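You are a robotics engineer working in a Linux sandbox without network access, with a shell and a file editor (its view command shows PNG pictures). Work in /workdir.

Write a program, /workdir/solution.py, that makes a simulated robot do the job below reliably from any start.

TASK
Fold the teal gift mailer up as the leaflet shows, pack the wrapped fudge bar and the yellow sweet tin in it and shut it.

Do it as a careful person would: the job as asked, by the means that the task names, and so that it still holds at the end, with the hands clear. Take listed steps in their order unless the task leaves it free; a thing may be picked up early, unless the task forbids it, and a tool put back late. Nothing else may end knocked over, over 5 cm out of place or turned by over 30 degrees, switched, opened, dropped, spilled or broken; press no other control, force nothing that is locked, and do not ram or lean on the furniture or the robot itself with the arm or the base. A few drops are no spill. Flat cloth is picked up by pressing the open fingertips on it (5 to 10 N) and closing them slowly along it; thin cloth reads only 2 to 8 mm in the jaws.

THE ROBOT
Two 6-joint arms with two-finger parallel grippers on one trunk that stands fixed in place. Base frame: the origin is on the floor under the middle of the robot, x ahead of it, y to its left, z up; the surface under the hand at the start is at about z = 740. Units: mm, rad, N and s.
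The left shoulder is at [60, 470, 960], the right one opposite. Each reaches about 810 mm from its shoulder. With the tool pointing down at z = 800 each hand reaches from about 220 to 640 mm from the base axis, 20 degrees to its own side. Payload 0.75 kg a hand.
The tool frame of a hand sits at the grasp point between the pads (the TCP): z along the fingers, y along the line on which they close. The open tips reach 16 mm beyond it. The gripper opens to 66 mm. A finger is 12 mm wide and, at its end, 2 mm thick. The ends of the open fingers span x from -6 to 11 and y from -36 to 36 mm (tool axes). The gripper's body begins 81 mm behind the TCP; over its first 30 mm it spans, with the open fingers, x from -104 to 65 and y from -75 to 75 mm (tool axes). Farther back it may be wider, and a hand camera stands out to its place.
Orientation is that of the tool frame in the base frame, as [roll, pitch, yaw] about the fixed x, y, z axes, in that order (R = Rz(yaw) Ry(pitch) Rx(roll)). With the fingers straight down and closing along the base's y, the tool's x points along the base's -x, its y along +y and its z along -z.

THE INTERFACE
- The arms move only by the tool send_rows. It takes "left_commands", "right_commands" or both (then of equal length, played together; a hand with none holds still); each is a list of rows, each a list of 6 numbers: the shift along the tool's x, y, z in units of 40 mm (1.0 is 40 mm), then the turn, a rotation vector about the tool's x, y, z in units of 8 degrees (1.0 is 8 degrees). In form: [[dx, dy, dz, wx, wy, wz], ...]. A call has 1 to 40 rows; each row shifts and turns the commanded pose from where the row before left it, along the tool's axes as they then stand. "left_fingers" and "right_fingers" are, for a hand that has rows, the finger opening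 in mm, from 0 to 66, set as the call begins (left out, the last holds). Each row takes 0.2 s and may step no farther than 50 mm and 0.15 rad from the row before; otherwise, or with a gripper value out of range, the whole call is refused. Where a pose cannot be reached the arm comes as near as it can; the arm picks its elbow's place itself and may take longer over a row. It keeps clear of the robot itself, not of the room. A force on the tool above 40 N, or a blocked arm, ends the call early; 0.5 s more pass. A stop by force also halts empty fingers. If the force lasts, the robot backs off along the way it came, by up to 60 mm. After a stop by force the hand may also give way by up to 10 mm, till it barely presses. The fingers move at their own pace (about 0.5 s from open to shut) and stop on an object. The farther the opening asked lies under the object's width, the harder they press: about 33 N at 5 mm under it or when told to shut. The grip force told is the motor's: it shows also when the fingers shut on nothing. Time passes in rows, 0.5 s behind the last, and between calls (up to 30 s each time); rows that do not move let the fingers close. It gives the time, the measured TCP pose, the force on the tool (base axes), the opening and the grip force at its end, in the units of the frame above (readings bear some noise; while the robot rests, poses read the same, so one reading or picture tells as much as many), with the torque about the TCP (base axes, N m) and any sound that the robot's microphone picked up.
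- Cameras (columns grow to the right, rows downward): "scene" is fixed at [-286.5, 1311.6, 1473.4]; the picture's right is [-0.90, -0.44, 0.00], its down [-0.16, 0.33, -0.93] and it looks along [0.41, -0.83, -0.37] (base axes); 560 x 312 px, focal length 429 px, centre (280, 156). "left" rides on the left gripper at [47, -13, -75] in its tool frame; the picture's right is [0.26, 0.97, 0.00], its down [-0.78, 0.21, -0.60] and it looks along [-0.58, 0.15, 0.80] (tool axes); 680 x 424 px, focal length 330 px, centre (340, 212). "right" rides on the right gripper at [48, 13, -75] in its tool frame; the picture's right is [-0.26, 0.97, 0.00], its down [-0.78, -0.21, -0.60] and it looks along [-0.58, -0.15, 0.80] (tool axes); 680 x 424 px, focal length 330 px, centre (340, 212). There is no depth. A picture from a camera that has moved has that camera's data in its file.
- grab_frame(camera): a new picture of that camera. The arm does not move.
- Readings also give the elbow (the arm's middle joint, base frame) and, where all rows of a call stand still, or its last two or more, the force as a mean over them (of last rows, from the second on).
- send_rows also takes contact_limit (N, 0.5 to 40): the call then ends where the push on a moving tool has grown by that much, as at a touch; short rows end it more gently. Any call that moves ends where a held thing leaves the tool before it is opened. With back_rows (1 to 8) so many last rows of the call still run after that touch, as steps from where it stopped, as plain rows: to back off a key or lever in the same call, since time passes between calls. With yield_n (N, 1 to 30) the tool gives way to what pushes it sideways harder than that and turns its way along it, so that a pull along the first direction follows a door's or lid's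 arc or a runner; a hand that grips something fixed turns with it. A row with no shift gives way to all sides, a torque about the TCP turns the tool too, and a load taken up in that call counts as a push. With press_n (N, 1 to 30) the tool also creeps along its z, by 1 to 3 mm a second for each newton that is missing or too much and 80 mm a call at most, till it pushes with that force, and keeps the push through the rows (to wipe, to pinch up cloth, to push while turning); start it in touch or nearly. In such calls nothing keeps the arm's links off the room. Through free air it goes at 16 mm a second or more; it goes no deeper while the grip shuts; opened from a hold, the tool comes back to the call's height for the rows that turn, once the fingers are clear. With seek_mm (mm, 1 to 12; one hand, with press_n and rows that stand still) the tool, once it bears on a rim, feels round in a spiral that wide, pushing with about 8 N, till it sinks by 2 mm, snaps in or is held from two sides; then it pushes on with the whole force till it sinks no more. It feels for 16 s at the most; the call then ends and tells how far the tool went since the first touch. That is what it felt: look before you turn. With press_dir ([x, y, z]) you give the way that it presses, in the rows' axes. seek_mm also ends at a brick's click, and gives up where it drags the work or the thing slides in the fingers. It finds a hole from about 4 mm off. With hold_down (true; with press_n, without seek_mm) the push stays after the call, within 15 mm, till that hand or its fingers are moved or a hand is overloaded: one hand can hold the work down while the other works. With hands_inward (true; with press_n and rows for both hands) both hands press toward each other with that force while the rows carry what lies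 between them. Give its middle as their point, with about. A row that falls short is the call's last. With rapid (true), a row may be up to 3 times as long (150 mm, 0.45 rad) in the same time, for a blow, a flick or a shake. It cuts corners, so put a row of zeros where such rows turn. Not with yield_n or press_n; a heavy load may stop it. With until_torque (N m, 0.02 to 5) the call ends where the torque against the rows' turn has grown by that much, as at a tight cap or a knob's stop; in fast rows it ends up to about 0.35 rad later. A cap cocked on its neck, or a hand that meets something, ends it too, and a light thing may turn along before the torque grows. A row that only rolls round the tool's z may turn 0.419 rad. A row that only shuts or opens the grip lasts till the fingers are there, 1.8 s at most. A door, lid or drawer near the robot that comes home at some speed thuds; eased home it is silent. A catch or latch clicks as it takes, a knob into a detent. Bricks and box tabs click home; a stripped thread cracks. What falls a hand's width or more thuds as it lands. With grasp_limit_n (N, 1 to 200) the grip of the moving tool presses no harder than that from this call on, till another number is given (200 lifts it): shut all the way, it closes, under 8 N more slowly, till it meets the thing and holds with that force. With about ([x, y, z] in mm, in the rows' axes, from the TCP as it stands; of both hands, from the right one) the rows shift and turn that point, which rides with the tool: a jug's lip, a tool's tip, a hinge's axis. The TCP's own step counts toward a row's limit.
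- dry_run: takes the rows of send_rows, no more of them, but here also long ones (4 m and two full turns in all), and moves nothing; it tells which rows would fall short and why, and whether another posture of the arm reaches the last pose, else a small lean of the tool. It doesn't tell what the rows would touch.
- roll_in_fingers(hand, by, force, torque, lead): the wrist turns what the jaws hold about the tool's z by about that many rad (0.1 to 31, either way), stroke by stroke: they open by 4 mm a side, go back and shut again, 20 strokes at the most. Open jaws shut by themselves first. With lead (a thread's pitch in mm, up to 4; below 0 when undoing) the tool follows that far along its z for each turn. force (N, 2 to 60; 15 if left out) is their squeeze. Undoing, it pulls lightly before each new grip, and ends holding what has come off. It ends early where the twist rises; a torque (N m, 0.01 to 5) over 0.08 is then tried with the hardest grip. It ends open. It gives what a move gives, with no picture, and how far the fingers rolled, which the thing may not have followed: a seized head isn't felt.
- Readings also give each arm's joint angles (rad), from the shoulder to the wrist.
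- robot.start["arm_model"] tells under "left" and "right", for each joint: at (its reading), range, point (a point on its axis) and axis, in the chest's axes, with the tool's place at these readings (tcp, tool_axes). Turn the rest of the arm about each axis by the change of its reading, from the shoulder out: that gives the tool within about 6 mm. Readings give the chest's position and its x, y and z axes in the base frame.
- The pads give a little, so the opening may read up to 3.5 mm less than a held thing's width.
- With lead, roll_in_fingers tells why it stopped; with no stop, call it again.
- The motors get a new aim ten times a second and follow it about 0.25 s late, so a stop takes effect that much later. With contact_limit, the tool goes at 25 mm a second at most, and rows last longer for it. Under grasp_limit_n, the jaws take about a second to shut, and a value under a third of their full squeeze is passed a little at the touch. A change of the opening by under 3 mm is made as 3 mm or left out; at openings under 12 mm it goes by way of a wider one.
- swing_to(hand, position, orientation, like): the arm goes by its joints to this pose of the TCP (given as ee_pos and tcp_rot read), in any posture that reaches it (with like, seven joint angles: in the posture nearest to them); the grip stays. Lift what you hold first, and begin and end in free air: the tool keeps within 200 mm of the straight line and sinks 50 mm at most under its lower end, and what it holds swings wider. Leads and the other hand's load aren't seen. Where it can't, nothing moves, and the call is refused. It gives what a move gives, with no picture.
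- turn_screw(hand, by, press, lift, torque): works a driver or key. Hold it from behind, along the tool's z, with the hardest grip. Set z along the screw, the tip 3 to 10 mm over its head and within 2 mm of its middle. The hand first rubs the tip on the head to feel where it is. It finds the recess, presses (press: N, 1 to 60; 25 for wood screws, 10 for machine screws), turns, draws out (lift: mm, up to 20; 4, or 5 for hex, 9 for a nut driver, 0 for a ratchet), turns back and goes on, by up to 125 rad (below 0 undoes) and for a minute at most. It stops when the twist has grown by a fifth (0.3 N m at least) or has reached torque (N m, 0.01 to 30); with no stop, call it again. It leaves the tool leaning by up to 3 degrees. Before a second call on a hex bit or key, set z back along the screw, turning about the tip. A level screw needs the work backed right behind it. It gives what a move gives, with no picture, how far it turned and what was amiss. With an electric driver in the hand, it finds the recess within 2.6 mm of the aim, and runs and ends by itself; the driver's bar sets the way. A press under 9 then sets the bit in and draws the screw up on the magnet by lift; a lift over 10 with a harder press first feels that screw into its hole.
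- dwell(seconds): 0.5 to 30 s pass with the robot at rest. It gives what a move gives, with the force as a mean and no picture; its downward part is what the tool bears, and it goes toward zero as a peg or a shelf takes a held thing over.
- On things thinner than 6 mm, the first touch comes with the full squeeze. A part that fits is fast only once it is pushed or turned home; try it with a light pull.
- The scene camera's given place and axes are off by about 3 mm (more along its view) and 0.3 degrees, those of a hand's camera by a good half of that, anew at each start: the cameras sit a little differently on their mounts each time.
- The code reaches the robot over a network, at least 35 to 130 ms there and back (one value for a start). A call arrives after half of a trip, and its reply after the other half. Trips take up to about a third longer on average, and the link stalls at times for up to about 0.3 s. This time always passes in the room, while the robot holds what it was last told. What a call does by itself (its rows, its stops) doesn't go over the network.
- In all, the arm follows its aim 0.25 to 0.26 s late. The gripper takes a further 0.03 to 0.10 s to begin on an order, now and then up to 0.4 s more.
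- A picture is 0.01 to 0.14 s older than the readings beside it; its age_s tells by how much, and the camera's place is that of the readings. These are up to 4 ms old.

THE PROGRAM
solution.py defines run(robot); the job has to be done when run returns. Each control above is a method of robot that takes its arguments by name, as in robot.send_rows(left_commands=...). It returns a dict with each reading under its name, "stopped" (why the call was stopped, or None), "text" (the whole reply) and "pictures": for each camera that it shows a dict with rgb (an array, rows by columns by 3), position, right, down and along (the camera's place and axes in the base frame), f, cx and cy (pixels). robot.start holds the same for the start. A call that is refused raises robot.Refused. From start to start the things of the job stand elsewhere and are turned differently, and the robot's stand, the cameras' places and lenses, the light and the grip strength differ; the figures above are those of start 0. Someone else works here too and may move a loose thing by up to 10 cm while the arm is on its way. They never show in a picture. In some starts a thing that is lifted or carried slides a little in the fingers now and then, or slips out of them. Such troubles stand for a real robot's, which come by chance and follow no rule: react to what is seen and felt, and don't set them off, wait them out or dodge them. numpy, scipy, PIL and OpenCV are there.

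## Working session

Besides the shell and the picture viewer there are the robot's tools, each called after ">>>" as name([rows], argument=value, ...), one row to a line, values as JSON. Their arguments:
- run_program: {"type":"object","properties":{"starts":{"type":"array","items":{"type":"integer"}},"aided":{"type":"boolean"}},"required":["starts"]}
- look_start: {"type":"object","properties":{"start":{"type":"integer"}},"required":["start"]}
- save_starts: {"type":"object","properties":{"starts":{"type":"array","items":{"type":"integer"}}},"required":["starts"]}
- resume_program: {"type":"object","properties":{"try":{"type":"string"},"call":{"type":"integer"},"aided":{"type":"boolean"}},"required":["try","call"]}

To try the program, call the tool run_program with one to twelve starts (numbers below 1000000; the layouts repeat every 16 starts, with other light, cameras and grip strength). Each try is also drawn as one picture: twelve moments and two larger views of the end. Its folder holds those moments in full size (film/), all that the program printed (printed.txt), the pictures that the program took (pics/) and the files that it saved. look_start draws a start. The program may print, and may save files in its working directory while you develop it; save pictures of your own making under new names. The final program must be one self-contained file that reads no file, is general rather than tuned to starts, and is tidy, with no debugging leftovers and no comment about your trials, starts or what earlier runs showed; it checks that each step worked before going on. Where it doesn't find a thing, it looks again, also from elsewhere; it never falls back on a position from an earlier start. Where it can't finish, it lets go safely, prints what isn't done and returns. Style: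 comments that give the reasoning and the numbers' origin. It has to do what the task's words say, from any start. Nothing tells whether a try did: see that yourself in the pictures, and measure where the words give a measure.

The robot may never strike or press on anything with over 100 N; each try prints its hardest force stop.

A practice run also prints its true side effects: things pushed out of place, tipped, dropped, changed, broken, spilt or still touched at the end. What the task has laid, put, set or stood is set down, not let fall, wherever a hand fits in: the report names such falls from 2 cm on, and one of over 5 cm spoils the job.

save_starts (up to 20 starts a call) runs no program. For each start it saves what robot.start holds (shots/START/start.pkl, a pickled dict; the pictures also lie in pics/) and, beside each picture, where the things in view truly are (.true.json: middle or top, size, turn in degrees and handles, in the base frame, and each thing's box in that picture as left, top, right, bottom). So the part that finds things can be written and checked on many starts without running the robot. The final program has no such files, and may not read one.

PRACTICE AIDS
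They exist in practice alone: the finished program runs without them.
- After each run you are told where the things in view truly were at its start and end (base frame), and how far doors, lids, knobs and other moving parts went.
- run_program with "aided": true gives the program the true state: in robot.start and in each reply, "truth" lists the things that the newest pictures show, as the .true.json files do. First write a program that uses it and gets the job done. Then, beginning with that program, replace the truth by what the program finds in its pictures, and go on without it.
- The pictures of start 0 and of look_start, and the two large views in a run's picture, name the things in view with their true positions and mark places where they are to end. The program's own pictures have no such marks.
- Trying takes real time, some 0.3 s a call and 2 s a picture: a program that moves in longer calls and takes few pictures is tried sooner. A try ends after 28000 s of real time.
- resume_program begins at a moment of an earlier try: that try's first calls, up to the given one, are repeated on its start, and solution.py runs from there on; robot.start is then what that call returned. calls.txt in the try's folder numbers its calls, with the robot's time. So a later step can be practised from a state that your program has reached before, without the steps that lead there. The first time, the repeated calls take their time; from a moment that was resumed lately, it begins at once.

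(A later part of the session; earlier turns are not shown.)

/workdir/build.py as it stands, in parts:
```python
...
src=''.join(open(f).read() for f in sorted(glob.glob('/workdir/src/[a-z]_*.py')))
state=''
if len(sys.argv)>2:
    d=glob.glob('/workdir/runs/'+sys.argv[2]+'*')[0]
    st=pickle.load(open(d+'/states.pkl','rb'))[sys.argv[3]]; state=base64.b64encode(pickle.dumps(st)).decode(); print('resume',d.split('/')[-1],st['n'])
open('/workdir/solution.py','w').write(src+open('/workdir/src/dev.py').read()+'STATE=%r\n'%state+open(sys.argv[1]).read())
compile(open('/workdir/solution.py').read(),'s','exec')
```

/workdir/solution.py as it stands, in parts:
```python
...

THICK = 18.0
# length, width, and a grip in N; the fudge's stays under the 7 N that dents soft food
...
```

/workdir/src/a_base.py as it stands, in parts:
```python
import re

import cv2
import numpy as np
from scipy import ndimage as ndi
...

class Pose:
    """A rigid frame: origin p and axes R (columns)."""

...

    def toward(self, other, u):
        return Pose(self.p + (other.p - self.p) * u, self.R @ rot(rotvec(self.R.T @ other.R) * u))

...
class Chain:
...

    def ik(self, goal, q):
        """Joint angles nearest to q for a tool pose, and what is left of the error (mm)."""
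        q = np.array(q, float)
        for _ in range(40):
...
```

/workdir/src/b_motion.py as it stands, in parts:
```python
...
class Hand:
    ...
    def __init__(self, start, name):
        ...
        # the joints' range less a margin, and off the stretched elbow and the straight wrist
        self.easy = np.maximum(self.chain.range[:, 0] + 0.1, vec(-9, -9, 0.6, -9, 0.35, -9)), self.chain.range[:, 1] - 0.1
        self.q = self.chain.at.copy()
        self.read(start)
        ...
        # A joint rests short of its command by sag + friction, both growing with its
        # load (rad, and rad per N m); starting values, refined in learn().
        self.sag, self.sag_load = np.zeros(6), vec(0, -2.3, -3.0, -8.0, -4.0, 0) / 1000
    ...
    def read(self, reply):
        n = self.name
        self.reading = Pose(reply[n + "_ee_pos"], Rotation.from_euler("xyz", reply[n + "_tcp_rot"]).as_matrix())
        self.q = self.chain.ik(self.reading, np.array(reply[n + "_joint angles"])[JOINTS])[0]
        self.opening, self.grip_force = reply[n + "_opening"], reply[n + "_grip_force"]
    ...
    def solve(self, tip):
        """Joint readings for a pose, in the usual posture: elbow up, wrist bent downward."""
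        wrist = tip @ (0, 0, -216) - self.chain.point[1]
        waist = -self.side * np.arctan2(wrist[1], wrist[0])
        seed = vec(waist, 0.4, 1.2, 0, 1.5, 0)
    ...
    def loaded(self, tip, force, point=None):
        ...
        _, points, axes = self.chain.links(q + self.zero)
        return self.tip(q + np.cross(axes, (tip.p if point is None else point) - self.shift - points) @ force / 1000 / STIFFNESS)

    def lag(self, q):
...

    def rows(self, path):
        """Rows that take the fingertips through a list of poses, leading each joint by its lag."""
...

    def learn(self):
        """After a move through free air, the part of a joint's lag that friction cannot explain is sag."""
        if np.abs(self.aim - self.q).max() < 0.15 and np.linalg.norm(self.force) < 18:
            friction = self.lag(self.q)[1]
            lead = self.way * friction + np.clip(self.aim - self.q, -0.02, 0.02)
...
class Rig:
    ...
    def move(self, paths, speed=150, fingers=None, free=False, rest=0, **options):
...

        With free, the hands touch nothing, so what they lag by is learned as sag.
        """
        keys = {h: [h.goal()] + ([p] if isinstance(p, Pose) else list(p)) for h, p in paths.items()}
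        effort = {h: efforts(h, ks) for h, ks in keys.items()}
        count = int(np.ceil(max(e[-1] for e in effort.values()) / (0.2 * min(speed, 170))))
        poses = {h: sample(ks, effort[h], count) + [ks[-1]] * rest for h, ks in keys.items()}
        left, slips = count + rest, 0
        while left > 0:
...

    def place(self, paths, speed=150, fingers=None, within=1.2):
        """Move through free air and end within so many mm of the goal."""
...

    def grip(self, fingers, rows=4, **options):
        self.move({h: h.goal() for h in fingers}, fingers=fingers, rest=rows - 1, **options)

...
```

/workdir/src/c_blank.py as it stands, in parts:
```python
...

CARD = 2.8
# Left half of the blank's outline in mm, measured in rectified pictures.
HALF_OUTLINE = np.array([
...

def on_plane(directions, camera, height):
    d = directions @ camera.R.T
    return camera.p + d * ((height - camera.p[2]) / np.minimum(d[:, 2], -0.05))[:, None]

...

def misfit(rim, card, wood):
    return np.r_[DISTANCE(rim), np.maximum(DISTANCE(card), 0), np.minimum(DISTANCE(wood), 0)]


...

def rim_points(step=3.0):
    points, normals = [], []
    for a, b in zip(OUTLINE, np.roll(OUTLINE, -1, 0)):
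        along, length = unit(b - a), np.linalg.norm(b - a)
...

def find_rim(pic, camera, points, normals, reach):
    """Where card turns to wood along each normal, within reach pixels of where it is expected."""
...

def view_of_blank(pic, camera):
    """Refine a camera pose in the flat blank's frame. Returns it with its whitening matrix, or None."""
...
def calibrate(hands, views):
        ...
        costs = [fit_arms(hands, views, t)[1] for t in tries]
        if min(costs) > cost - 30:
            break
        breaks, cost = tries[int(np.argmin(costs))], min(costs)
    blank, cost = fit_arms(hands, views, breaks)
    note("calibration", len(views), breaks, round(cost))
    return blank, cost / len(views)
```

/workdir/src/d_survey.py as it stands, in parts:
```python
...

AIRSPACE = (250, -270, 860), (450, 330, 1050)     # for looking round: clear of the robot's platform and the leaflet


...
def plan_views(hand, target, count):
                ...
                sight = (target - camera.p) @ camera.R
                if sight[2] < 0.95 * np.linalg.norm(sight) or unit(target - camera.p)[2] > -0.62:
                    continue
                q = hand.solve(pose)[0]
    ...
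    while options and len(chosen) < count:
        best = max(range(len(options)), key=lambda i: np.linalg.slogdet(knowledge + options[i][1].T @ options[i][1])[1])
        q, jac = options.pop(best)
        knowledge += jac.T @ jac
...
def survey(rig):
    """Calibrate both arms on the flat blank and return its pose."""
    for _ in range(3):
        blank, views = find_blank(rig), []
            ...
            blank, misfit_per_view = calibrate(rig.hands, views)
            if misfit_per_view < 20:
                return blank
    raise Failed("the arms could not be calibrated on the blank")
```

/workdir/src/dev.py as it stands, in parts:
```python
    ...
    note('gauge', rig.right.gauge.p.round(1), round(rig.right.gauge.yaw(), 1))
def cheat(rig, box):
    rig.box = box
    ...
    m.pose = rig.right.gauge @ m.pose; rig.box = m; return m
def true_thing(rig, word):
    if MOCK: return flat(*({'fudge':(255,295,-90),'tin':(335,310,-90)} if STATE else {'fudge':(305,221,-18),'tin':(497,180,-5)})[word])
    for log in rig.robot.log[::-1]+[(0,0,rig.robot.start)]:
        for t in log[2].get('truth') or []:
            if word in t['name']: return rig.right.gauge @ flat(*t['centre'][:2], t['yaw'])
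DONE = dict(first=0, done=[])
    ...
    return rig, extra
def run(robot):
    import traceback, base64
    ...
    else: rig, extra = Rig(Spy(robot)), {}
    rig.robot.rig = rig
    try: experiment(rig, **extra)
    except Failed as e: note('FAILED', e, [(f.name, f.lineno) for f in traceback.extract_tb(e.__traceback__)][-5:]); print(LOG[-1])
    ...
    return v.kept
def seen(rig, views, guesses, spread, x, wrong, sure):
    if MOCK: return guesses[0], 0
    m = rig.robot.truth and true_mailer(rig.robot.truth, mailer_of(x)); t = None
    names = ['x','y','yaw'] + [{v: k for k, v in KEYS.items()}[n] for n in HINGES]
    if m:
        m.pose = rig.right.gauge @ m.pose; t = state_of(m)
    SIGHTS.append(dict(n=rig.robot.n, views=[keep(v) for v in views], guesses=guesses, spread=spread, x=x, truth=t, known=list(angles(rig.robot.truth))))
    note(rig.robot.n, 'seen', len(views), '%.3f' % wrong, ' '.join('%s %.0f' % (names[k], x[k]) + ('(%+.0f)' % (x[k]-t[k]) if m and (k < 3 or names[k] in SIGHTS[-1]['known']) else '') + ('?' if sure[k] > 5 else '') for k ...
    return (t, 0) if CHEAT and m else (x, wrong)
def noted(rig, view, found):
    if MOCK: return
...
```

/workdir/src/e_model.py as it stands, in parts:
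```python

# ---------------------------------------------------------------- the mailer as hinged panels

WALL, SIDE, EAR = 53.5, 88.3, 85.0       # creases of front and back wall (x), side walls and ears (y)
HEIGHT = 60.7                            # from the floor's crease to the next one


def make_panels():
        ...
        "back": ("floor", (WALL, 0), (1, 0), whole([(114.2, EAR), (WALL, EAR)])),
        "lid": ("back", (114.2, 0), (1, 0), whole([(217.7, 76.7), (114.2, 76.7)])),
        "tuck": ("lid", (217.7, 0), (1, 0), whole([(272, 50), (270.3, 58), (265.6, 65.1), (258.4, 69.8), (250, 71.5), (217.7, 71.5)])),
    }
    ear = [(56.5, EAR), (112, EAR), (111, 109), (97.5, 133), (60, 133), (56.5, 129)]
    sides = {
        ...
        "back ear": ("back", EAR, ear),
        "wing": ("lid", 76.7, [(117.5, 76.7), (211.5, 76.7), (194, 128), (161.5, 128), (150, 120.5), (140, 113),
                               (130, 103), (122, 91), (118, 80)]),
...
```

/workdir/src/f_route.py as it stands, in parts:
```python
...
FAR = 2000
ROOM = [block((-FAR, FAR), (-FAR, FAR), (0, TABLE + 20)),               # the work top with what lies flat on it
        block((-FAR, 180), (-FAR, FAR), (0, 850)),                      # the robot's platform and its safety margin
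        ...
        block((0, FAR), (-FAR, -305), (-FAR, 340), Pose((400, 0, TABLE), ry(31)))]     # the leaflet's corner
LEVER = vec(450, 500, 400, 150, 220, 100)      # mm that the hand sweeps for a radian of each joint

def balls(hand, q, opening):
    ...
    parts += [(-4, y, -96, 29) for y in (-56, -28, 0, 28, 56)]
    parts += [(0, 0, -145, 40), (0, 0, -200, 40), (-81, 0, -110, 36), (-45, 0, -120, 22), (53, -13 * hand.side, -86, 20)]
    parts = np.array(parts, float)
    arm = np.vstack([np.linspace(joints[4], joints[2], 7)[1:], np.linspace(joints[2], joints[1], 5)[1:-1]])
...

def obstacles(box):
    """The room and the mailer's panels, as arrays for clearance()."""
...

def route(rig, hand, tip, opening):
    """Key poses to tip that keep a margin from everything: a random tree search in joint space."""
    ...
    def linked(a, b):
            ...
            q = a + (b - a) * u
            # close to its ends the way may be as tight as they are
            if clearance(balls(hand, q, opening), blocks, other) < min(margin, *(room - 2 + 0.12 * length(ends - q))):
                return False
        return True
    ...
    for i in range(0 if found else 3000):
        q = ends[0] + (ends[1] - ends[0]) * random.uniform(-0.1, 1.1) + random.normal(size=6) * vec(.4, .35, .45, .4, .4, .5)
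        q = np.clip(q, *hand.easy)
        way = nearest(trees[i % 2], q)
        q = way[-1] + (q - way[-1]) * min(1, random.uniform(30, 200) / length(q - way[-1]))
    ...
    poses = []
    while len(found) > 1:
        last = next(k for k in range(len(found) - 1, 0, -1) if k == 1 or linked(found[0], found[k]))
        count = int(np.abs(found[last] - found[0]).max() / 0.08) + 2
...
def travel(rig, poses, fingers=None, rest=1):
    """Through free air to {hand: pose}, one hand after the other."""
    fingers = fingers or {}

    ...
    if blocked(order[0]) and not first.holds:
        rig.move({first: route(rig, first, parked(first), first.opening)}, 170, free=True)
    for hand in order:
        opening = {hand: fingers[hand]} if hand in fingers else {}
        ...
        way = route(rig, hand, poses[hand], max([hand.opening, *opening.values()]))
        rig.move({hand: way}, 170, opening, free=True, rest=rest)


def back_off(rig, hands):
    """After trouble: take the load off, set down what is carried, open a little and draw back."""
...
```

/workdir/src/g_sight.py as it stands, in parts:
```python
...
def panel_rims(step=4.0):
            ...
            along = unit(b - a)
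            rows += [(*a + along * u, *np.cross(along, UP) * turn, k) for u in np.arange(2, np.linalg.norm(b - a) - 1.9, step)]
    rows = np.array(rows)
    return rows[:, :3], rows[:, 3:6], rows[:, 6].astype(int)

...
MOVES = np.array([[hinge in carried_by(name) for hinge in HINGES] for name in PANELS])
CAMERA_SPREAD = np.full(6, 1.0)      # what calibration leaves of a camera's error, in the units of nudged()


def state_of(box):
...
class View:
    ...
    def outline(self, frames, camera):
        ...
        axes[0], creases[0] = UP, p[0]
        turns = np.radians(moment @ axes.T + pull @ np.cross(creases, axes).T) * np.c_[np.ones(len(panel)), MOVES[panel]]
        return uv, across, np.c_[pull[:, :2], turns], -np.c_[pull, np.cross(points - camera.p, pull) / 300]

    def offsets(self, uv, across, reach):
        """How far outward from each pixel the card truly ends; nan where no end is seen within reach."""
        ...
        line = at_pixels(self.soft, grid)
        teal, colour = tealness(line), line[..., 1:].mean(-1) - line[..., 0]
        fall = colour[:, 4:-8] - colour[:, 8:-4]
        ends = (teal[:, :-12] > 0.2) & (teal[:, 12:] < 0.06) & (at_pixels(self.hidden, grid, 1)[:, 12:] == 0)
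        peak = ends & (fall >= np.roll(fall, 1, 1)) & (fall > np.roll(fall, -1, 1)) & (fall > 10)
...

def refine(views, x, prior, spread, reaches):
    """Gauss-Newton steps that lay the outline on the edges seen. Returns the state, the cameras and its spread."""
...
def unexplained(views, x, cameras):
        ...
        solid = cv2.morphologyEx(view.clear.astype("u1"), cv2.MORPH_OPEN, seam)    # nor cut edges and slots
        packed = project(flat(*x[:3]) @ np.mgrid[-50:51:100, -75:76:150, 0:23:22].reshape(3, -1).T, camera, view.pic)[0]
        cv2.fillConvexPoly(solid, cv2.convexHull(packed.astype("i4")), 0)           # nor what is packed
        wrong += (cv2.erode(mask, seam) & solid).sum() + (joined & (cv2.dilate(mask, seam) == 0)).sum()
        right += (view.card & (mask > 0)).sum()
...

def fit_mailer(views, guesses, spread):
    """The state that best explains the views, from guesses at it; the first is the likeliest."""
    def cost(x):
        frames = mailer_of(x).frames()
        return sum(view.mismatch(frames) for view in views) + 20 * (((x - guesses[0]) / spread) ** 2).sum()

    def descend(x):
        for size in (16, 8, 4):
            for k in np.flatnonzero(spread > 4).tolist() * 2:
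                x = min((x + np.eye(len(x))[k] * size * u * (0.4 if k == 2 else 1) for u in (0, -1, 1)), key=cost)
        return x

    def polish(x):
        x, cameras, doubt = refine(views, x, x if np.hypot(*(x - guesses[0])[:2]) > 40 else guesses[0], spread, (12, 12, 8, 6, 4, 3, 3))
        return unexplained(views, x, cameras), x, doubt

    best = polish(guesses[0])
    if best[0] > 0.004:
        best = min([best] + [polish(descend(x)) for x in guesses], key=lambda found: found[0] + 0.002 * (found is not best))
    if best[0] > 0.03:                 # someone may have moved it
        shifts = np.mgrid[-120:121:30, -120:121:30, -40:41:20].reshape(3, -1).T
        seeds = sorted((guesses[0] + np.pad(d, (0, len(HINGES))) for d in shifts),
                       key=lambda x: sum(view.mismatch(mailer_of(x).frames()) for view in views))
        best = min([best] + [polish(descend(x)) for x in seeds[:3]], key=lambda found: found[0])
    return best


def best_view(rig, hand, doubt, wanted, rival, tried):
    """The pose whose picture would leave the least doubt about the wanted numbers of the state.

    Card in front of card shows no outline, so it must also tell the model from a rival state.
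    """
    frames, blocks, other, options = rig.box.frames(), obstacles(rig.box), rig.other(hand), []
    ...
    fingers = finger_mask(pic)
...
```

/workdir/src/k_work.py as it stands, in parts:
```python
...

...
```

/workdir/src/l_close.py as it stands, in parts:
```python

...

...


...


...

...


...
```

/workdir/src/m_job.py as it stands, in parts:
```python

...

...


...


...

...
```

```bash
cd /workdir && grep -a -B2 -A5 "STOP" runs/06[012]*/log.txt | grep -a -B2 -A6 "picked" | cut -c1-210 | head -30; grep -a -A8 "bending the front" runs/062_start{0,4,6,7,8,9,11,12,19,21,26,29}/log.txt | grep -a "curled" | cut -c1-150
```

```text
--
runs/062_start9/log.txt-372 spot tin [298. 255.] 2 [ 5.4 -0.3] 1
runs/062_start9/log.txt-377 picked tin 45.4 | LID -26 | 376,88,-5
runs/062_start9/log.txt:   STOP 378 stopped in row 6 (left hand): the held thing left the tool; the commanded pose is now the measured one
runs/062_start9/log.txt-383 over 0.0 l[ 23 -26  83] e[ 0 -2  0] |  | 376,88,-5
runs/062_start9/log.txt-   telling 0 0
runs/062_start9/log.txt-387 seen 1 0.000 x 375(+3) y 86(-2) yaw -4(+0) lFE 83(-7)
runs/062_start9/log.txt-389 spot tin [294. 242.] -26 [4.  0.4] 1
runs/062_start9/log.txt-389 spot fudge [293. 324.] 0 [ 3.6 -0.1] 0
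runs/062_start0/log.txt-151 curled 52.8 45.8 r[-70   0  14] e[11 -7 24] | FW 3 | 426,-49,74
runs/062_start0/log.txt-161 curled 52.5 49.9 r[-72  -1  15] e[ 9 -9 26] | FW 33 | 430,-40,75
runs/062_start4/log.txt-169 curled 53.5 48.1 r[-70   0  15] e[11 -8 24] |  | 423,-55,74
runs/062_start4/log.txt-179 curled 54.0 48.1 r[-70  -1  15] e[11 -8 25] | FW 3 | 428,-46,75
runs/062_start4/log.txt-196 curled 54.6 48.7 r[-73  -2  16] e[ 8 -9 25] | FW 32 | 417,-51,74
runs/062_start6/log.txt-182 curled 53.1 46.9 r[-71  -1  14] e[10 -7 24] |  | 427,-48,72
runs/062_start6/log.txt-202 curled 52.5 50.2 r[-73  -2  15] e[ 8 -8 23] | FW 29 | 415,-56,72
runs/062_start7/log.txt-160 curled 54.1 44.7 r[-70   0  13] e[11 -7 23] |  | 416,-45,74
runs/062_start7/log.txt-170 curled 51.7 49.3 r[-72  -1  14] e[ 9 -8 25] | FW 29 | 419,-37,74
runs/062_start8/log.txt-139 curled 53.6 47.1 r[-72   1  15] e[ 9 -6 24] |  | 420,-50,73
runs/062_start8/log.txt-152 curled 53.6 50.9 r[-73  -2  16] e[ 8 -9 26] | FW 31 | 424,-41,73
runs/062_start9/log.txt-130 curled 53.7 52.2 r[-72   0  16] e[ 9 -7 26] | FW 31 | 420,-49,74
runs/062_start11/log.txt-148 curled 51.3 49.2 r[-73  -2  15] e[ 8 -9 24] | FW 29 | 416,-52,73
runs/062_start12/log.txt-143 curled 54.2 46.8 r[-71  -1  14] e[10 -8 23] | FW 2 | 413,-50,72
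runs/062_start12/log.txt-154 curled 54.0 52.0 r[-73   0  16] e[ 9 -7 26] | FW 34 | 417,-41,72
runs/062_start19/log.txt-183 curled 53.0 51.6 r[-73  -1  15] e[ 7 -8 24] | FW 31 | 406,-53,74
runs/062_start21/log.txt-146 curled 54.1 47.9 r[-72   0  16] e[ 9 -8 25] |  | 415,-57,74
runs/062_start21/log.txt-157 curled 51.8 50.5 r[-73  -1  16] e[ 8 -8 26] | FW 30 | 419,-50,74
runs/062_start26/log.txt-148 curled 53.5 52.1 r[-73  -1  15] e[ 8 -8 25] | FW 31 | 424,-55,72
runs/062_start29/log.txt-137 curled 52.8 51.4 r[-73  -2  16] e[ 8 -9 25] | FW 31 | 406,-59,73
```

```bash
cd /workdir && mkdir -p bak/063pre && cp src/*.py bak/063pre/ && python3 - <<'E'
import sys,re; sys.path.insert(0,'/workdir/tools')
from ed import *
# ---- a_base
sub('a_base','import re\n','''"""Fold the teal gift mailer, pack the sweet tin and the fudge bar in it, and shut it.

The arms are soft and read some degrees off, so they are first calibrated on the flat blank, whose
outline is known. From then on the mailer is kept as a model of hinged panels. Each step plans its
moves on that model, fits the model to new pictures, and is done again if a panel is not where the
leaflet wants it. Units are mm, N and degrees; joint angles are in rad.
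"""
import re
''')
sub('a_base','''    def ik(self, goal, q):
        """Joint angles nearest to q for a tool pose, and what is left of the error (mm)."""
''','''    def ik(self, goal, q):
        """Joint angles nearest to q for a tool pose, and the error left (mm; a radian counts as 200)."""
''')
sub('a_base','''    def toward(self, other, u):
''','''    def about(self, pivot, turn):
        """This pose, turned about the origin of a pivot frame by a rotation given in that frame."""
        return Pose(pivot.p, pivot.R @ turn) @ pivot.inv() @ self

    def toward(self, other, u):
''')
sub('a_base','''class Pose:
''','''def steps(first, last):
    """Angles from first to last, at most 5 degrees apart."""
    return np.linspace(first, last, int(np.ceil(abs(last - first) / 5)) + 1)


class Pose:
''')
# ---- b_motion
sub('b_motion','''        self.easy = np.maximum(self.chain.range[:, 0] + 0.1, vec(-9, -9, 0.6, -9, 0.35, -9)), self.chain.range[:, 1] - 0.1
''','''        low, high = self.chain.range.T
        self.easy = np.maximum(low + 0.1, vec(-9, -9, 0.6, -9, 0.35, -9)), high - 0.1
''')
sub('b_motion','''# load (rad, and rad per N m); starting values, refined in learn().''','''# load (rad, and rad per N m): typical lags in free air, refined in learn().''')
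sub('b_motion','''        self.reading = Pose(reply[n + "_ee_pos"], Rotation.from_euler("xyz", reply[n + "_tcp_rot"]).as_matrix())
''','''        axes = Rotation.from_euler("xyz", reply[n + "_tcp_rot"]).as_matrix()
        self.reading = Pose(reply[n + "_ee_pos"], axes)
''')
sub('b_motion','''        wrist = tip @ (0, 0, -216) - self.chain.point[1]
''','''        wrist = tip @ (0, 0, -216) - self.chain.point[1]       # the arm model's wrist lies 200 behind the TCP
''')
sub('b_motion','''        return self.tip(q + np.cross(axes, (tip.p if point is None else point) - self.shift - points) @ force / 1000 / STIFFNESS)
''','''        levers = ((tip.p if point is None else point) - self.shift - points) / 1000
        return self.tip(q + np.cross(axes, levers) @ force / STIFFNESS)
''')
cut('b_motion','    def rows(self, path):','    def learn(','''    def joint_path(self, path):
        qs = [self.aim]
        for pose in path:
            q, err = self.joints_for(pose, qs[-1])
            if err > 3:
                raise Failed("the %s hand cannot reach %s" % (self.name, np.round(pose.p)))
            qs.append(q)
        return qs[1:]

    def rows(self, qs):
        """Rows that take the arm through a list of joint readings, leading each joint by its lag."""
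        rows, self.sent = [], []
        for q in qs:
            # the lead changes sides over 2 mrad of travel, so that a resting joint is not shaken
            self.way = np.clip(self.way + (q - self.aim) / 0.001, -1, 1)
            sag, friction = self.lag(q)
            step = self.command.inv() @ self.chain.fk(q + sag + self.way * friction)
            turn = rotvec(step.R)
            # a row may step 50 mm and 0.15 rad, in units of 40 mm and 8 degrees
            scale = min(1, 48 / max(np.linalg.norm(step.p), 1e-6), 0.145 / max(np.linalg.norm(turn), 1e-6))
            rows.append([float(v) for v in np.r_[step.p / 40, turn / np.radians(8)] * scale])
            self.command, self.aim = self.command @ Pose(step.p * scale, rot(turn * scale)), q
            self.sent.append((self.command, q))
        return rows

''')
sub('b_motion','''        if np.abs(self.aim - self.q).max() < 0.15 and np.linalg.norm(self.force) < 18:
''','''        if np.abs(self.aim - self.q).max() < 0.15 and np.linalg.norm(self.force) < 18:     # friction reads up to 15 N
''')
cut('b_motion','        left, slips = count + rest, 0','    def place(','''        todo, slips = count + rest, 0
        while todo > 0:
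            joints = {h: h.joint_path(p[-todo:][:40]) for h, p in poses.items()}      # 40 rows fit in a call
            args = {h.name + "_commands": h.rows(qs) for h, qs in joints.items()}
            args.update({h.name + "_fingers": float(w) for h, w in (fingers or {}).items()})
            reply = self.take(self.robot.send_rows(**args, **options))
            stop, short = reply["stopped"], re.search(r"(\\w+) hand out of reach.*?row (\\d+)", reply["text"])
            if short and not stop:
                # That row was the call's last, and the hand's command is where it got to.
                for hand in poses:
                    hand.command, hand.aim = hand.sent[int(short[2]) - 1]
                    if hand.name == short[1]:
                        hand.command, hand.aim = hand.chain.fk(hand.q + hand.lag(hand.q)[0]), hand.q.copy()
                raise Failed("the %s hand fell short" % short[1])
            if not stop:
                todo -= 40
                continue
            # After any stop the robot takes the measured poses of both hands as their commands.
            for hand in self.hands:
                poses.setdefault(hand, [hand.goal()] * todo)
                hand.command, hand.aim, hand.way = hand.reading, hand.q.copy(), np.zeros(6)
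            # Card that slides out of half-shut jaws is no reason to halt; callers check what they carry.
            slips += 1
            if "left the tool" not in stop or slips > 3:
                raise Failed("the move was stopped by a force")
            todo = max(todo - int(re.search(r"\\d+", stop).group()) + 1, 1)
        for hand in paths if free else ():
            hand.learn()

''')
sub('b_motion','''        With free, the hands touch nothing, so what they lag by is learned as sag.
''','''        With free, the hands touch nothing, so what they lag by is learned as sag. rest adds so many still rows.
''')
sub('b_motion','count = int(np.ceil(max(e[-1] for e in effort.values()) / (0.2 * min(speed, 170))))','count = int(np.ceil(max(e[-1] for e in effort.values()) / (0.2 * speed)))      # a row takes 0.2 s')
sub('b_motion','''    def grip(self, fingers, rows=4, **options):
''','''    def grip(self, fingers, rows, **options):
''')
# ---- c_blank
sub('c_blank','CARD = 2.8\n','CARD = 2.8       # its thickness, as the jaws and the pictures tell it\n')
sub('c_blank','    note("calibration", len(views), breaks, round(cost))\n','')
sub('c_blank','''def on_plane(directions, camera, height):
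''','''def on_plane(directions, camera, height):
    """Where a camera's rays meet a level plane."""
''')
sub('c_blank','''def misfit(rim, card, wood):
''','''def misfit(rim, card, wood):
    """How far rim points lie off the outline, card points outside it and wood points inside it."""
''')
sub('c_blank','''def rim_points(step=3.0):
''','''def rim_points(step=3.0):
    """Points along the blank's outline, with their outward normals."""
''')
s=open('/workdir/src/c_blank.py').read()
i=s.index('def find_rim'); j=s.index('def view_of_blank')
s=s[:i]+re.sub(r'\bsteps\b','ticks',s[i:j])+s[j:]
open('/workdir/src/c_blank.py','w').write(s)
sub('c_blank','''        if min(costs) > cost - 30:
''','''        if min(costs) > cost - 30:                         # three more unknowns explain about 3 by chance
''')
# ---- d_survey
sub('d_survey','''AIRSPACE = (250, -270, 860), (450, 330, 1050)     # for looking round: clear of the robot's platform and the leaflet
''','''AIRSPACE = (250, -270, 860), (450, 330, 1050)     # for looking round: clear of the platform and the leaflet
''')
sub('d_survey','''                if sight[2] < 0.95 * np.linalg.norm(sight) or unit(target - camera.p)[2] > -0.62:
''','''                # the target within 18 degrees of the picture's middle, and seen from at least 38 above the table
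                if sight[2] < 0.95 * np.linalg.norm(sight) or unit(target - camera.p)[2] > -0.62:
''')
sub('d_survey','''        best = max(range(len(options)), key=lambda i: np.linalg.slogdet(knowledge + options[i][1].T @ options[i][1])[1])
''','''        best = int(np.argmax([np.linalg.slogdet(knowledge + jac.T @ jac)[1] for _, jac in options]))
''')
sub('d_survey','''    """Calibrate both arms on the flat blank and return its pose."""
''','''    """Calibrate both arms on the flat blank, from seven views each, and note where it lies."""
''')
sub('d_survey','''            if misfit_per_view < 20:
                return blank
''','''            if misfit_per_view < 20:                     # about 6 when all is well
                rig.box = Mailer(blank)
                return
''')
# ---- e_model
sub('e_model','''# ---------------------------------------------------------------- the mailer as hinged panels
''','''# ---------------------------------------------------------------- the mailer as hinged panels
# Creases and outlines are measured in rectified pictures of the flat blank. A side panel's name
# carries its side: 1 is left, -1 is right.
''')
sub('e_model','''        "tuck": ("lid", (217.7, 0), (1, 0), whole([(272, 50), (270.3, 58), (265.6, 65.1), (258.4, 69.8), (250, 71.5), (217.7, 71.5)])),
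''','''        "tuck": ("lid", (217.7, 0), (1, 0),
                 whole([(272, 50), (270.3, 58), (265.6, 65.1), (258.4, 69.8), (250, 71.5), (217.7, 71.5)])),
''')
sub('e_model','''HEIGHT = 60.7                            # from the floor's crease to the next one
''','''HEIGHT, LID = 60.7, 103.5                # from the floor's crease to the lid's, and on to the tuck flap's
WING = 76.7                              # creases of the lid's wings (y)
''')
sub('e_model','''whole([(217.7, 76.7), (114.2, 76.7)])''','''whole([(217.7, WING), (114.2, WING)])''')
sub('e_model','''("lid", 76.7, [(117.5, 76.7), (211.5, 76.7),''','''("lid", WING, [(117.5, WING), (211.5, WING),''')
# ---- f_route
cut('f_route','ROOM = [','LEVER','''ROOM = [      # measured in the cameras' pictures, with about 20 mm to spare
    block((-FAR, FAR), (-FAR, FAR), (0, TABLE + 20)),                          # the work top with what lies on it
    block((-FAR, 180), (-FAR, FAR), (0, 850)),                                 # the robot's platform
    block((745, FAR), (-FAR, FAR), (0, FAR)),                                  # the wall
    block((680, FAR), (225, FAR), (0, 885)),                                   # the window sill
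    block((0, FAR), (-FAR, -305), (-FAR, 340), Pose((400, 0, TABLE), ry(31))),     # the leaflet's corner
]
''')
sub('f_route','''    parts += [(0, 0, -145, 40), (0, 0, -200, 40), (-81, 0, -110, 36), (-45, 0, -120, 22), (53, -13 * hand.side, -86, 20)]
''','''    parts += [(0, 0, -145, 40), (0, 0, -200, 40), (-81, 0, -110, 36), (-45, 0, -120, 22)]
    parts += [(53, -13 * hand.side, -86, 20)]
''')
sub('f_route','''def obstacles(box):''','''def body(hand):
    """The balls of an arm where it is told to be."""
    return balls(hand, hand.aim, hand.opening)


def obstacles(box):''')
sub('f_route','''    other = rig.other(hand)
    blocks, other = obstacles(rig.box), balls(other, other.aim, other.opening)
''','''    blocks, other = obstacles(rig.box), body(rig.other(hand))
''')
sub('f_route','''            # close to its ends the way may be as tight as they are
            if clearance(balls(hand, q, opening), blocks, other) < min(margin, *(room - 2 + 0.12 * length(ends - q))):
''','''            needed = min(margin, *(room - 2 + 0.12 * length(ends - q)))      # near its ends, as tight as they are
            if clearance(balls(hand, q, opening), blocks, other) < needed:
''')
sub('f_route','''        q = ends[0] + (ends[1] - ends[0]) * random.uniform(-0.1, 1.1) + random.normal(size=6) * vec(.4, .35, .45, .4, .4, .5)
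        q = np.clip(q, *hand.easy)
''','''        q = ends[0] + (ends[1] - ends[0]) * random.uniform(-0.1, 1.1)
        q = np.clip(q + random.normal(size=6) * vec(0.4, 0.35, 0.45, 0.4, 0.4, 0.5), *hand.easy)
''')
sub('f_route','''    while len(found) > 1:
''','''    while len(found) > 1:                     # cut the corners that can be cut
''')
sub('f_route','''def route(rig, hand, tip, opening):''','''def has_room(rig, hand, tip, margin):
    """Whether the open hand reaches a pose with a margin to everything."""
    return hand.reaches(tip) and clearance(
        balls(hand, hand.solve(tip)[0], 66), obstacles(rig.box), body(rig.other(hand))) > margin


def route(rig, hand, tip, opening):''')
sub('f_route','''    """Through free air to {hand: pose}, one hand after the other."""
''','''    """Through free air to {hand: pose}, one hand after the other; an idle hand that is in the way is parked."""
''')
sub('f_route','''        rig.move({first: route(rig, first, parked(first), first.opening)}, 170, free=True)
''','''        rig.move({first: route(rig, first, parked(first), first.opening)}, FAST, free=True)
''')
sub('f_route','rig.move({hand: way}, 170, opening','rig.move({hand: way}, FAST, opening')
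sub('f_route','''LEVER = vec(''','''FAST = 170                                     # mm/s; 0.136 rad a row where a radian counts as 250 mm
LEVER = vec(''')
cut('f_route','def back_off(',None,'''def park(rig):
    travel(rig, {hand: parked(hand) for hand in rig.hands})


def back_off(rig, hand):
    """After trouble: take the load off, set down what is carried, open a little and draw back."""
    rig.move({hand: hand.tip()}, 60)
    # only the bar and the tin are over 30 wide; they are lowered till the hand lags by 5 mm, which is a few N
    while hand.grip_force > 1.5 and hand.opening > 30 and hand.error()[2] < 5 and hand.tip().p[2] > TABLE + 8:
        rig.move({hand: hand.goal().moved(-UP * 4)}, 40, rest=1)
    rig.grip({hand: min(hand.opening + 14, 66)}, 2, grasp_limit_n=200)
    hand.holds = None
    for distance in (80, 40):
        if hand.reaches(backed(hand.goal(), distance)) and hand.goal().p[2] < TABLE + 200:
            rig.move({hand: backed(hand.goal(), distance).moved(UP * 10)}, 80)
            break


def withdraw(rig, hands):
    """Back off with each hand, whatever becomes of the other."""
    for hand in hands:
        with suppress(Failed):
            back_off(rig, hand)


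def attempt(rig, *actions):
    """Do actions in turn and tell whether they ran to their end; if not, hands that hold nothing are drawn back."""
    try:
        for action in actions:
            action()
    except Failed:
        withdraw(rig, [hand for hand in rig.hands if not hand.holds])
        return False
    return True
''')
sub('a_base','import re\n\n','import re\nfrom contextlib import suppress\n\n')
# ---- g_sight
sub('g_sight','''            rows += [(*a + along * u, *np.cross(along, UP) * turn, k) for u in np.arange(2, np.linalg.norm(b - a) - 1.9, step)]
''','''            rows += [(*a + along * u, *np.cross(along, UP) * turn, k)
                     for u in np.arange(2, np.linalg.norm(b - a) - 1.9, step)]
''')
sub('g_sight','''        turns = np.radians(moment @ axes.T + pull @ np.cross(creases, axes).T) * np.c_[np.ones(len(panel)), MOVES[panel]]
''','''        turns = np.radians(moment @ axes.T + pull @ np.cross(creases, axes).T)
        turns[:, 1:] *= MOVES[panel]
''')
s=open('/workdir/src/g_sight.py').read()
i=s.index('    def offsets'); j=s.index('def refine')
s=s[:i]+re.sub(r'\bsteps\b','ticks',s[i:j])+s[j:]
open('/workdir/src/g_sight.py','w').write(s)
sub('g_sight','''        teal, colour = tealness(line), line[..., 1:].mean(-1) - line[..., 0]
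''','''        teal, colour = tealness(line), line[..., 1:].mean(-1) - line[..., 0]
        # an end: the colour falls most steeply here, with card 3 px before and none 3 px after
''')
sub('g_sight','''        packed = project(flat(*x[:3]) @ np.mgrid[-50:51:100, -75:76:150, 0:23:22].reshape(3, -1).T, camera, view.pic)[0]
        cv2.fillConvexPoly(solid, cv2.convexHull(packed.astype("i4")), 0)           # nor what is packed
''','''        packed = flat(*x[:3]) @ np.mgrid[-50:51:100, -75:76:150, 0:23:22].reshape(3, -1).T      # nor what is packed
        cv2.fillConvexPoly(solid, cv2.convexHull(project(packed, camera, view.pic)[0].astype("i4")), 0)
''')
cut('g_sight','def fit_mailer(',None,'''def fit_mailer(views, guesses, spread):
    """The state that best explains the views, from guesses at it; the first is the likeliest.

    Returns the share of unexplained pixels, the state and its covariance.
    """
    def mismatch(x):
        frames = mailer_of(x).frames()
        return sum(view.mismatch(frames) for view in views)

    def descend(x):
        for size in (16, 8, 4):
            for k in np.flatnonzero(spread > 4).tolist() * 2:
                x = min((x + np.eye(len(x))[k] * size * u * (0.4 if k == 2 else 1) for u in (0, -1, 1)),
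                        key=lambda y: mismatch(y) + 20 * (((y - guesses[0]) / spread) ** 2).sum())
        return x

    def polish(x):
        prior = x if np.hypot(*(x - guesses[0])[:2]) > 40 else guesses[0]
        x, cameras, doubt = refine(views, x, prior, spread, (12, 12, 8, 6, 4, 3, 3))
        return unexplained(views, x, cameras), x, doubt

    best = polish(guesses[0])
    if best[0] > 0.004:                # less than one ear's worth
        rivals = [polish(descend(x)) for x in guesses]
        best = min([best] + rivals, key=lambda found: found[0] + 0.002 * (found is not best))
    if best[0] > POOR_FIT:             # someone may have moved it, by up to 10 cm
        shifts = np.mgrid[-120:121:30, -120:121:30, -40:41:20].reshape(3, -1).T
        seeds = sorted((guesses[0] + np.pad(d, (0, len(HINGES))) for d in shifts), key=mismatch)
        best = min([best] + [polish(descend(x)) for x in seeds[:3]], key=lambda found: found[0])
    return best


def best_view(rig, hand, doubt, wanted, rival, tried):
    """A new pose whose picture would leave the least doubt about the wanted numbers of the state.

    Card in front of card shows no outline, so it must also tell the model from a rival state.
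    """
    frames, other, pic = rig.box.frames(), body(rig.other(hand)), dict(hand.lens, hand=hand, opening=66)
    corners = on_faces(CORNERS, CORNER_PANEL, frames, rig.box.pose.p)
    target, fingers, options = (corners.min(0) + corners.max(0)) / 2, finger_mask(pic), []
    for yaw in np.arange(-110, 31, 35) * hand.side:
        for pitch, roll in (-15, 0), (10, -25), (10, 25), (10, 0), (35, 0):
            pose = viewpoint(hand, target, rz(yaw) @ ry(pitch) @ rx(roll) @ DOWN, 310)      # the blank just fits in
            pose.p[0] = max(pose.p[0], 215)                                                # off the robot's chest
            q = hand.solve(pose)[0]
            camera = hand.camera(q)
            if has_room(rig, hand, pose, 25) and all(np.linalg.norm(camera.p - eye) > 60 for eye in tried):
                view = View(pic, camera, fingers, other)
                jac = np.hstack(view.outline(frames, camera)[2:]) / 2.5
                knowledge = jac.T @ jac + block_diag(np.linalg.inv(doubt), np.diag(CAMERA_SPREAD ** -2))
                unsure = np.log(np.diag(np.linalg.inv(knowledge))[wanted] + 0.5).sum()
                differs = view.shadow(frames, camera, 4) != view.shadow(rival, camera, 4)
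                telling = min(16 * (differs & (view.hidden[::4, ::4] == 0)).sum(), 1500)    # pixels; half an ear is plenty
                options.append((unsure - telling / 300 + np.abs(q - hand.aim).max() / 4, pose))
    if not options:
        raise Failed("the %s hand has no view of the mailer" % hand.name)
    return min(options, key=lambda option: option[0])[1]


def take_view(rig, hand):
    other, pic = rig.other(hand), rig.look(hand)
    return View(pic, hand.camera(pic["q"]), finger_mask(pic), balls(other, other.q, other.opening)).develop()


def inspect(rig, hand, expected=None, likely=True):
    """Look at the mailer after a step that should have brought some panels to the expected angles.

    Updates the model and returns its angles. Without likely, the step was cut short.
    """
    hand = rig.other(hand) if hand.holds else hand
    expected, other = expected or {}, rig.other(hand)
    before, after = state_of(rig.box), state_of(rig.box.folded(expected))
    changed = [3 + HINGES.index(name) for name in expected]
    # A step shoves the mailer by some 15 mm; a folded panel creeps by a few degrees, a flat one stays flat.
    spread = np.r_[15, 15, 8, np.where(np.abs(after[3:]) < 0.5, 0.3, 3)]
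    spread[changed] = 15
    guesses = [after, (after + before) / 2, before][::1 if likely else -1] if expected else [after]
    rig.box, rival = mailer_of(guesses[0]), mailer_of(guesses[-1]).frames()
    if not other.holds:
        attempt(rig, lambda: travel(rig, {other: parked(other)}))
    views, tried, doubt = [], [], np.diag(spread ** 2)
    for _ in range(6):
        pose = best_view(rig, hand, doubt, [0, 1, 2] + changed, rival, tried)
        tried.append(hand.camera(hand.solve(pose)[0]).p)
        if not attempt(rig, lambda: travel(rig, {hand: pose}, {hand: 66}, rest=3)):
            continue
        views = views[-1:] + [take_view(rig, hand)]        # older ones may be from before it was moved
        wrong, x, doubt = fit_mailer(views, guesses, spread)
        if wrong > POOR_FIT:
            doubt = np.diag(spread ** 2)
            continue
        rig.box, sure = mailer_of(x), np.sqrt(np.diag(doubt))
        if len(views) > 1 or (sure[:3].max() < 2.5 and (sure[changed] < 5).all()):
            return rig.box.angles
    raise Failed("the mailer could not be made out")
''')
sub('g_sight','''CAMERA_SPREAD = np.full(6, 1.0)      # what calibration leaves of a camera's error, in the units of nudged()
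''','''CAMERA_SPREAD = np.full(6, 1.0)      # what calibration leaves of a camera's error, in the units of nudged()
POOR_FIT = 0.03                      # share of unexplained pixels; a true fit leaves under 0.01
''')
E
python3 - <<'E'
import pickle,sys; sys.path.insert(0,'/workdir')
import numpy as np
st=pickle.load(open('/workdir/shots/3/start.pkl','rb')); m=st['arm_model']['left']
print(np.linalg.norm(np.array(m['point'])-m['tcp'],axis=1))
E
grep -a -h "calibration" runs/062*/log.txt | head -12
```

```text
[485.06382054 482.03487426 482.03487426 375.36059996 231.42661904
 199.75630153  95.02531242]
calibration 14 [] 79
calibration 14 [] 109
calibration 14 [] 75
calibration 14 [] 116
calibration 14 [] 120
calibration 13 [] 76
calibration 14 [] 65
calibration 14 [] 95
calibration 14 [5, 6] 2889
calibration 14 [] 91
calibration 14 [] 87
calibration 14 [] 66
```

```bash
cd /workdir && python3 - <<'E'
import sys,re; sys.path.insert(0,'/workdir/tools')
from ed import *
cut('h_things','THICK = 18.0',None,'''THICK = 18.0                         # of both
# Width as the jaws read it, and the grip in N; the bar's stays under the 7 N that dents soft food.
THINGS = {"tin": (46, 15), "fudge bar": (36, 4)}


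def white_patches(view, mask, floor):
    """Patches of a mask that have a label's size, 57 x 36 mm: contour, pose, and the share of its frame it fills."""
    white = cv2.morphologyEx(ndi.binary_fill_holes(mask).astype("u1"), cv2.MORPH_OPEN, np.ones((5, 5), "u1"))
    for contour in cv2.findContours(white, cv2.RETR_EXTERNAL, cv2.CHAIN_APPROX_NONE)[0]:
        rim = on_plane(rays(cv2.convexHull(contour)[:, 0], view.pic), view.camera, floor + THICK)[:, :2].astype("f4")
        m = cv2.moments(rim)
        if not 1200 < m["m00"] < 2700:
            continue
        x, y = m["m10"] / m["m00"], m["m01"] / m["m00"]
        spread, axes = np.linalg.eigh([[m["mu20"], m["mu11"]], [m["mu11"], m["mu02"]]])
        if 225 < x < 720 and -300 < y < 365 and 1.4 < np.sqrt(spread[1] / spread[0]) < 1.8:      # on the work top
            yaw = (np.degrees(np.arctan2(axes[1, 1], axes[0, 1])) + 90) % 180 - 90
            yield contour[:, 0], Pose((x, y, floor), rz(yaw)), m["m00"] / np.prod(cv2.minAreaRect(rim)[1])


def find_labels(view, floor):
    """Poses of the things whose white top label is in full view, if they lie at this height."""
    soft = view.soft + 6
    warmth = (soft[..., 0] - soft[..., 2]) / soft.sum(-1)          # the labels are 0.11 under the wood
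    table = project(np.mgrid[220:721:5, -300:361:5, TABLE:TABLE + 1].reshape(3, -1).T, view.camera, view.pic)[0]
    table = table[at_pixels(view.clear.astype("u1"), table) > 0]
    if len(table) < 100:
        return {}
    wood = np.median(at_pixels(warmth, table))
    plain = (tealness(view.soft) < 0.12) & (soft.max(-1) > 45) & (view.hidden == 0)
    found, near_hidden = [], cv2.dilate(view.hidden, np.ones((5, 5), "u1"))
    for level in wood + vec(-0.08, -0.055, -0.03, -0.005):         # the hand's shadow warms a label by up to 0.08
        for contour, pose, fill in white_patches(view, plain & (warmth < level), floor):
            inside, ends = (project(pose @ [(x, y, THICK) for x in (-a, a) for y in (-11, 11)], view.camera, view.pic)[0]
                            for a in (18, 32))
            label, around = (np.median(at_pixels(warmth, uv)) for uv in (inside, ends))
            # the tin's label is an oval (0.79 of its frame) on yellow, the bar's fills its frame and lies on tan
            name, low, high = ("tin", 0.18, 1) if fill < 0.87 else ("fudge bar", 0.07, 0.24)
            if low < around - label < high and not at_pixels(near_hidden, np.vstack([ends, contour]), 1).any():
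                found.append((abs(level - label - 0.05), name, pose))
    return {name: pose for _, name, pose in sorted(found, key=lambda f: -f[0])}     # the best-suited level counts


def on_floor(box, thing):
    return (np.abs((box.pose.inv() @ thing.p)[:2]) < (WALL, SIDE)).all()


def spot_things(rig, hand):
    """Take a picture and note where the things in it lie, on the table or in the mailer."""
    view = take_view(rig, hand)
    found = find_labels(view, TABLE)
    found.update({name: pose for name, pose in find_labels(view, TABLE + CARD).items() if on_floor(rig.box, pose)})
    rig.things.update(found)
    return found


def find_thing(rig, name):
    """Look where a thing was last seen, then all over the left of the table and into the mailer."""
    hand = rig.left
    spots = [rig.things[name].p] if name in rig.things else []
    spots += [vec(x, y, TABLE) for x, y in ((330, 160), (500, 120), (320, 280), (480, 250), (350, 30), (560, 0), (600, 180))]
    travel(rig, {rig.right: parked(rig.right)})
    for yaw in (-30, -90):                     # from a second side, as the lid or a finger may hide it
        for spot in spots + [rig.box.pose.p]:
            pose = overlook(hand, spot, 340, yaw)
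            if has_room(rig, hand, pose, 15) and attempt(rig, lambda: travel(rig, {hand: pose}, {hand: 66}, rest=3)):
                if name in spot_things(rig, hand):
                    return rig.things[name]
    raise Failed("the %s was not found" % name)


def check_held(hand, name):
    if abs(hand.opening - THINGS[name][0] + 1) > 4:        # the pads give by up to 3.5 mm
        raise Failed("the %s is not in the fingers" % name)


def pick(rig, name, grips):
    """Take a thing by its long sides with the first fingertip pose (in its frame) that the arm reaches; returns it."""
    hand, thing = rig.left, find_thing(rig, name)
    grip = next((g for g in grips if hand.reaches(thing @ g) and hand.reaches((thing @ g).moved(UP * 50))), None)
    if grip is None:
        raise Failed("the %s is out of reach" % name)
    # A last look from close by, with the whole label between the fingers: someone may have moved it meanwhile.
    travel(rig, {hand: thing @ grip @ Pose((25, 0, -80), np.eye(3))}, {hand: 66}, rest=3)
    again = spot_things(rig, hand).get(name)
    if again is None or np.linalg.norm(again.p - thing.p) > 20:
        raise Failed("the %s is no longer where it was" % name)
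    if again.R[:, 0] @ thing.R[:, 0] < 0:
        again = again @ Pose((0, 0, 0), rz(180))
    rig.place({hand: [backed(again @ grip, 35), again @ grip]}, 60)
    rig.grip({hand: 0}, 14, grasp_limit_n=THINGS[name][1])      # under so light a limit the jaws shut slowly
    check_held(hand, name)
    return grip


def put_aside(rig, name, place):
    """Carry a thing to a place, just high enough to pass over the other one."""
    hand, lift = rig.left, UP * (THICK + 6)
    # Leaning, the hand reaches farther: a lot along the thing, a little across it. The tips stay 5 over the table.
    grip = pick(rig, name, [Pose((0, 0, 5 + abs(along) / 12 + 33 * sind(abs(cross))), rx(cross) @ ry(-along) @ DOWN)
                            for cross in (0, 7, -7, 13, -13) for along in (0, 12, -12, 24, -24, 36, -36, 48, -48)])
    rig.move({hand: [hand.goal().moved(lift), (place @ grip).moved(lift)]}, 120)
    check_held(hand, name)
    rig.move({hand: place @ grip}, 30, rest=1)
    rig.grip({hand: 66}, 3, grasp_limit_n=200)
    rig.move({hand: hand.goal().moved(UP * 50)}, 100)
    rig.things[name] = place
    if np.linalg.norm(find_thing(rig, name).p - place.p) > 15:
        raise Failed("the %s is not at its place" % name)


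def clear_table(rig):
    """The blank needs the middle of the table, so both things go to its near left corner, a finger's room apart."""
    names, places = list(THINGS), [flat(298, y, 0) for y in (328, 258)]
    for _ in range(10):
        for name in names:
            if name not in rig.things:
                find_thing(rig, name)
        name = min(names, key=lambda n: places[0].gap(rig.things[n])[0])       # so that the place is sure to be free
        if attempt(rig, lambda: put_aside(rig, name, places[0])):
            names.remove(name)
            places.pop(0)
        if not names:
            return
    raise Failed("the table could not be cleared")
''')
open('/workdir/src/k_work.py','w').write('''

# ---------------------------------------------------------------- front and back wall
# A wall's crease springs back by about 63 degrees from the farthest it was bent, so each panel is
# bent that much too far. The hand gives way by about 1.5 mm for each newton: loaded() allows for it.

def leaning(azimuth, tilt, roll=0):
    """Tool axes of a hand that leans by tilt toward an azimuth.

    With roll 0 the fingers are abreast and the camera is below; with roll +-90 one lies over the other.
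    """
    return rz(azimuth - 180) @ ry(-tilt) @ DOWN @ rz(roll)


def stacked(azimuth, tilt, camera=180):
    """One finger over the other, with the camera toward an azimuth. Also the lower finger's sign."""
    roll = 90 if sind(camera - azimuth) * (leaning(0, 0, 90)[1, 0]) > 0 else -90
    return leaning(azimuth, tilt, roll), int(np.sign(leaning(0, 0, roll)[0, 1]))


def finger_at(point, R, sign, opening):
    """The pose that puts the tip of one finger (sign: its side along the tool's y) at a point."""
    return Pose(np.asarray(point, float) - R[:, 1] * sign * opening / 2, R)


def press(rig, poses, force):
    """Come straight down on the card at {hand: pose} with shut fingers, and bear on it."""
    rig.place({h: p.moved(UP * 8) for h, p in poses.items()}, 100, fingers={h: 0 for h in poses}, within=2)
    rig.move({h: [p, h.loaded(p, -UP * force)] for h, p in poses.items()}, 25)


def let_go(rig, hands, rise):
    """Take the load off first, so that the card isn't dragged."""
    rig.move({h: [h.tip(), h.tip().moved(UP * 10), h.tip().moved(UP * rise)] for h in hands}, 60)


def slide(rig, goal, spots, lean=25):
    """Drag the flat blank toward a goal with fingertips pressed on it at {hand: (x, y)}."""
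    def on(hand, pose):
        return Pose(pose @ (*spots[hand], CARD), leaning(hand.side * 110, lean))

    def pulling(hand, a, b):                  # the table's friction is nearly as much as the 5 N pressed with
        return hand.loaded(on(hand, b), 4.5 * unit(on(hand, b).p - on(hand, a).p) - 5 * UP)

    start = rig.box.pose
    travel(rig, {h: on(h, start).moved(UP * 60) if h in spots else parked(h) for h in rig.hands}, {h: 0 for h in spots})
    press(rig, {h: on(h, start) for h in spots}, 5)
    way = [start.toward(goal, u) for u in np.linspace(0, 1, 20)]
    rig.move({h: [pulling(h, a, b) for a, b in zip(way, way[1:])] for h in spots}, 80)
    let_go(rig, list(spots), 60)
    rig.box = Mailer(goal, rig.box.angles)


def curl(rig, hand, name, length, angle):
    """Bend a flat panel up: one finger stands behind its crease, the other squeezes its edge, and the hand rocks.

    The crease takes about 6 N at the edge. Friction gives that from a squeeze of 15 N, and the standing
    finger needs 22 N of weight not to slide under that squeeze.
    """
    squeeze, weight = 15, 22
    out = rig.box.pose.R @ PANELS[name][2]
    azimuth, span = np.degrees(np.arctan2(out[1], out[0])), length + 7
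    edge = rig.box.folded({name: 0}).on(name, length - 2)
    foot = edge - out * span + UP * CARD
    R, outer = stacked(azimuth, 4.5)          # a lean that sets the outer finger lower by the card's thickness
    start = finger_at(edge + out * 7, R, outer, span)

    def rocked(tilt, force):
        return hand.loaded(finger_at(foot, stacked(azimuth, tilt)[0], -outer, span), -UP * force, foot)

    travel(rig, {rig.other(hand): parked(rig.other(hand)), hand: start.moved(UP * 60)}, {hand: span})
    rig.place({hand: start.moved(UP * 6)}, 80)
    # The outer finger comes down on the table and nudges the blank, so it is sure to lie against the edge.
    nudge = [hand.loaded(start.moved(-out * d), -UP * 5) for d in (0, 11)]
    rig.move({hand: nudge + [hand.loaded(finger_at(edge, stacked(azimuth, 2.5)[0], outer, span), -UP * weight)]}, 25)
    rig.move({hand: rocked(2, weight)}, fingers={hand: span - 12}, rest=3, grasp_limit_n=squeeze)
    rig.move({hand: [rocked(a, weight) for a in steps(2, -angle)[1:]]}, 60, rest=3)
    rig.move({hand: rocked(-angle, 9)})        # opening drives the lower finger down, so most of the load goes first
    rig.move({hand: rocked(-angle, 0)}, fingers={hand: 66}, rest=2, grasp_limit_n=200)
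    let_go(rig, [hand], 50)


def on_face(box, name, key, azimuth, opening=0, camera=180):
    """The lower fingertip on a panel's outer face, for a key: its angle, radius, place along, and the hand's tilt."""
    angle, radius, along, tilt = key
    R, lower = stacked(azimuth, tilt, camera)
    return finger_at(box.folded({name: angle}).on(name, radius, along, 0 if opening else 1), R, lower, opening)


def sweep(box, name, keys, *hold):
    """Poses of on_face() through a list of keys, 5 degrees apart."""
    return [on_face(box, name, key, *hold) for a, b in zip(keys, keys[1:])
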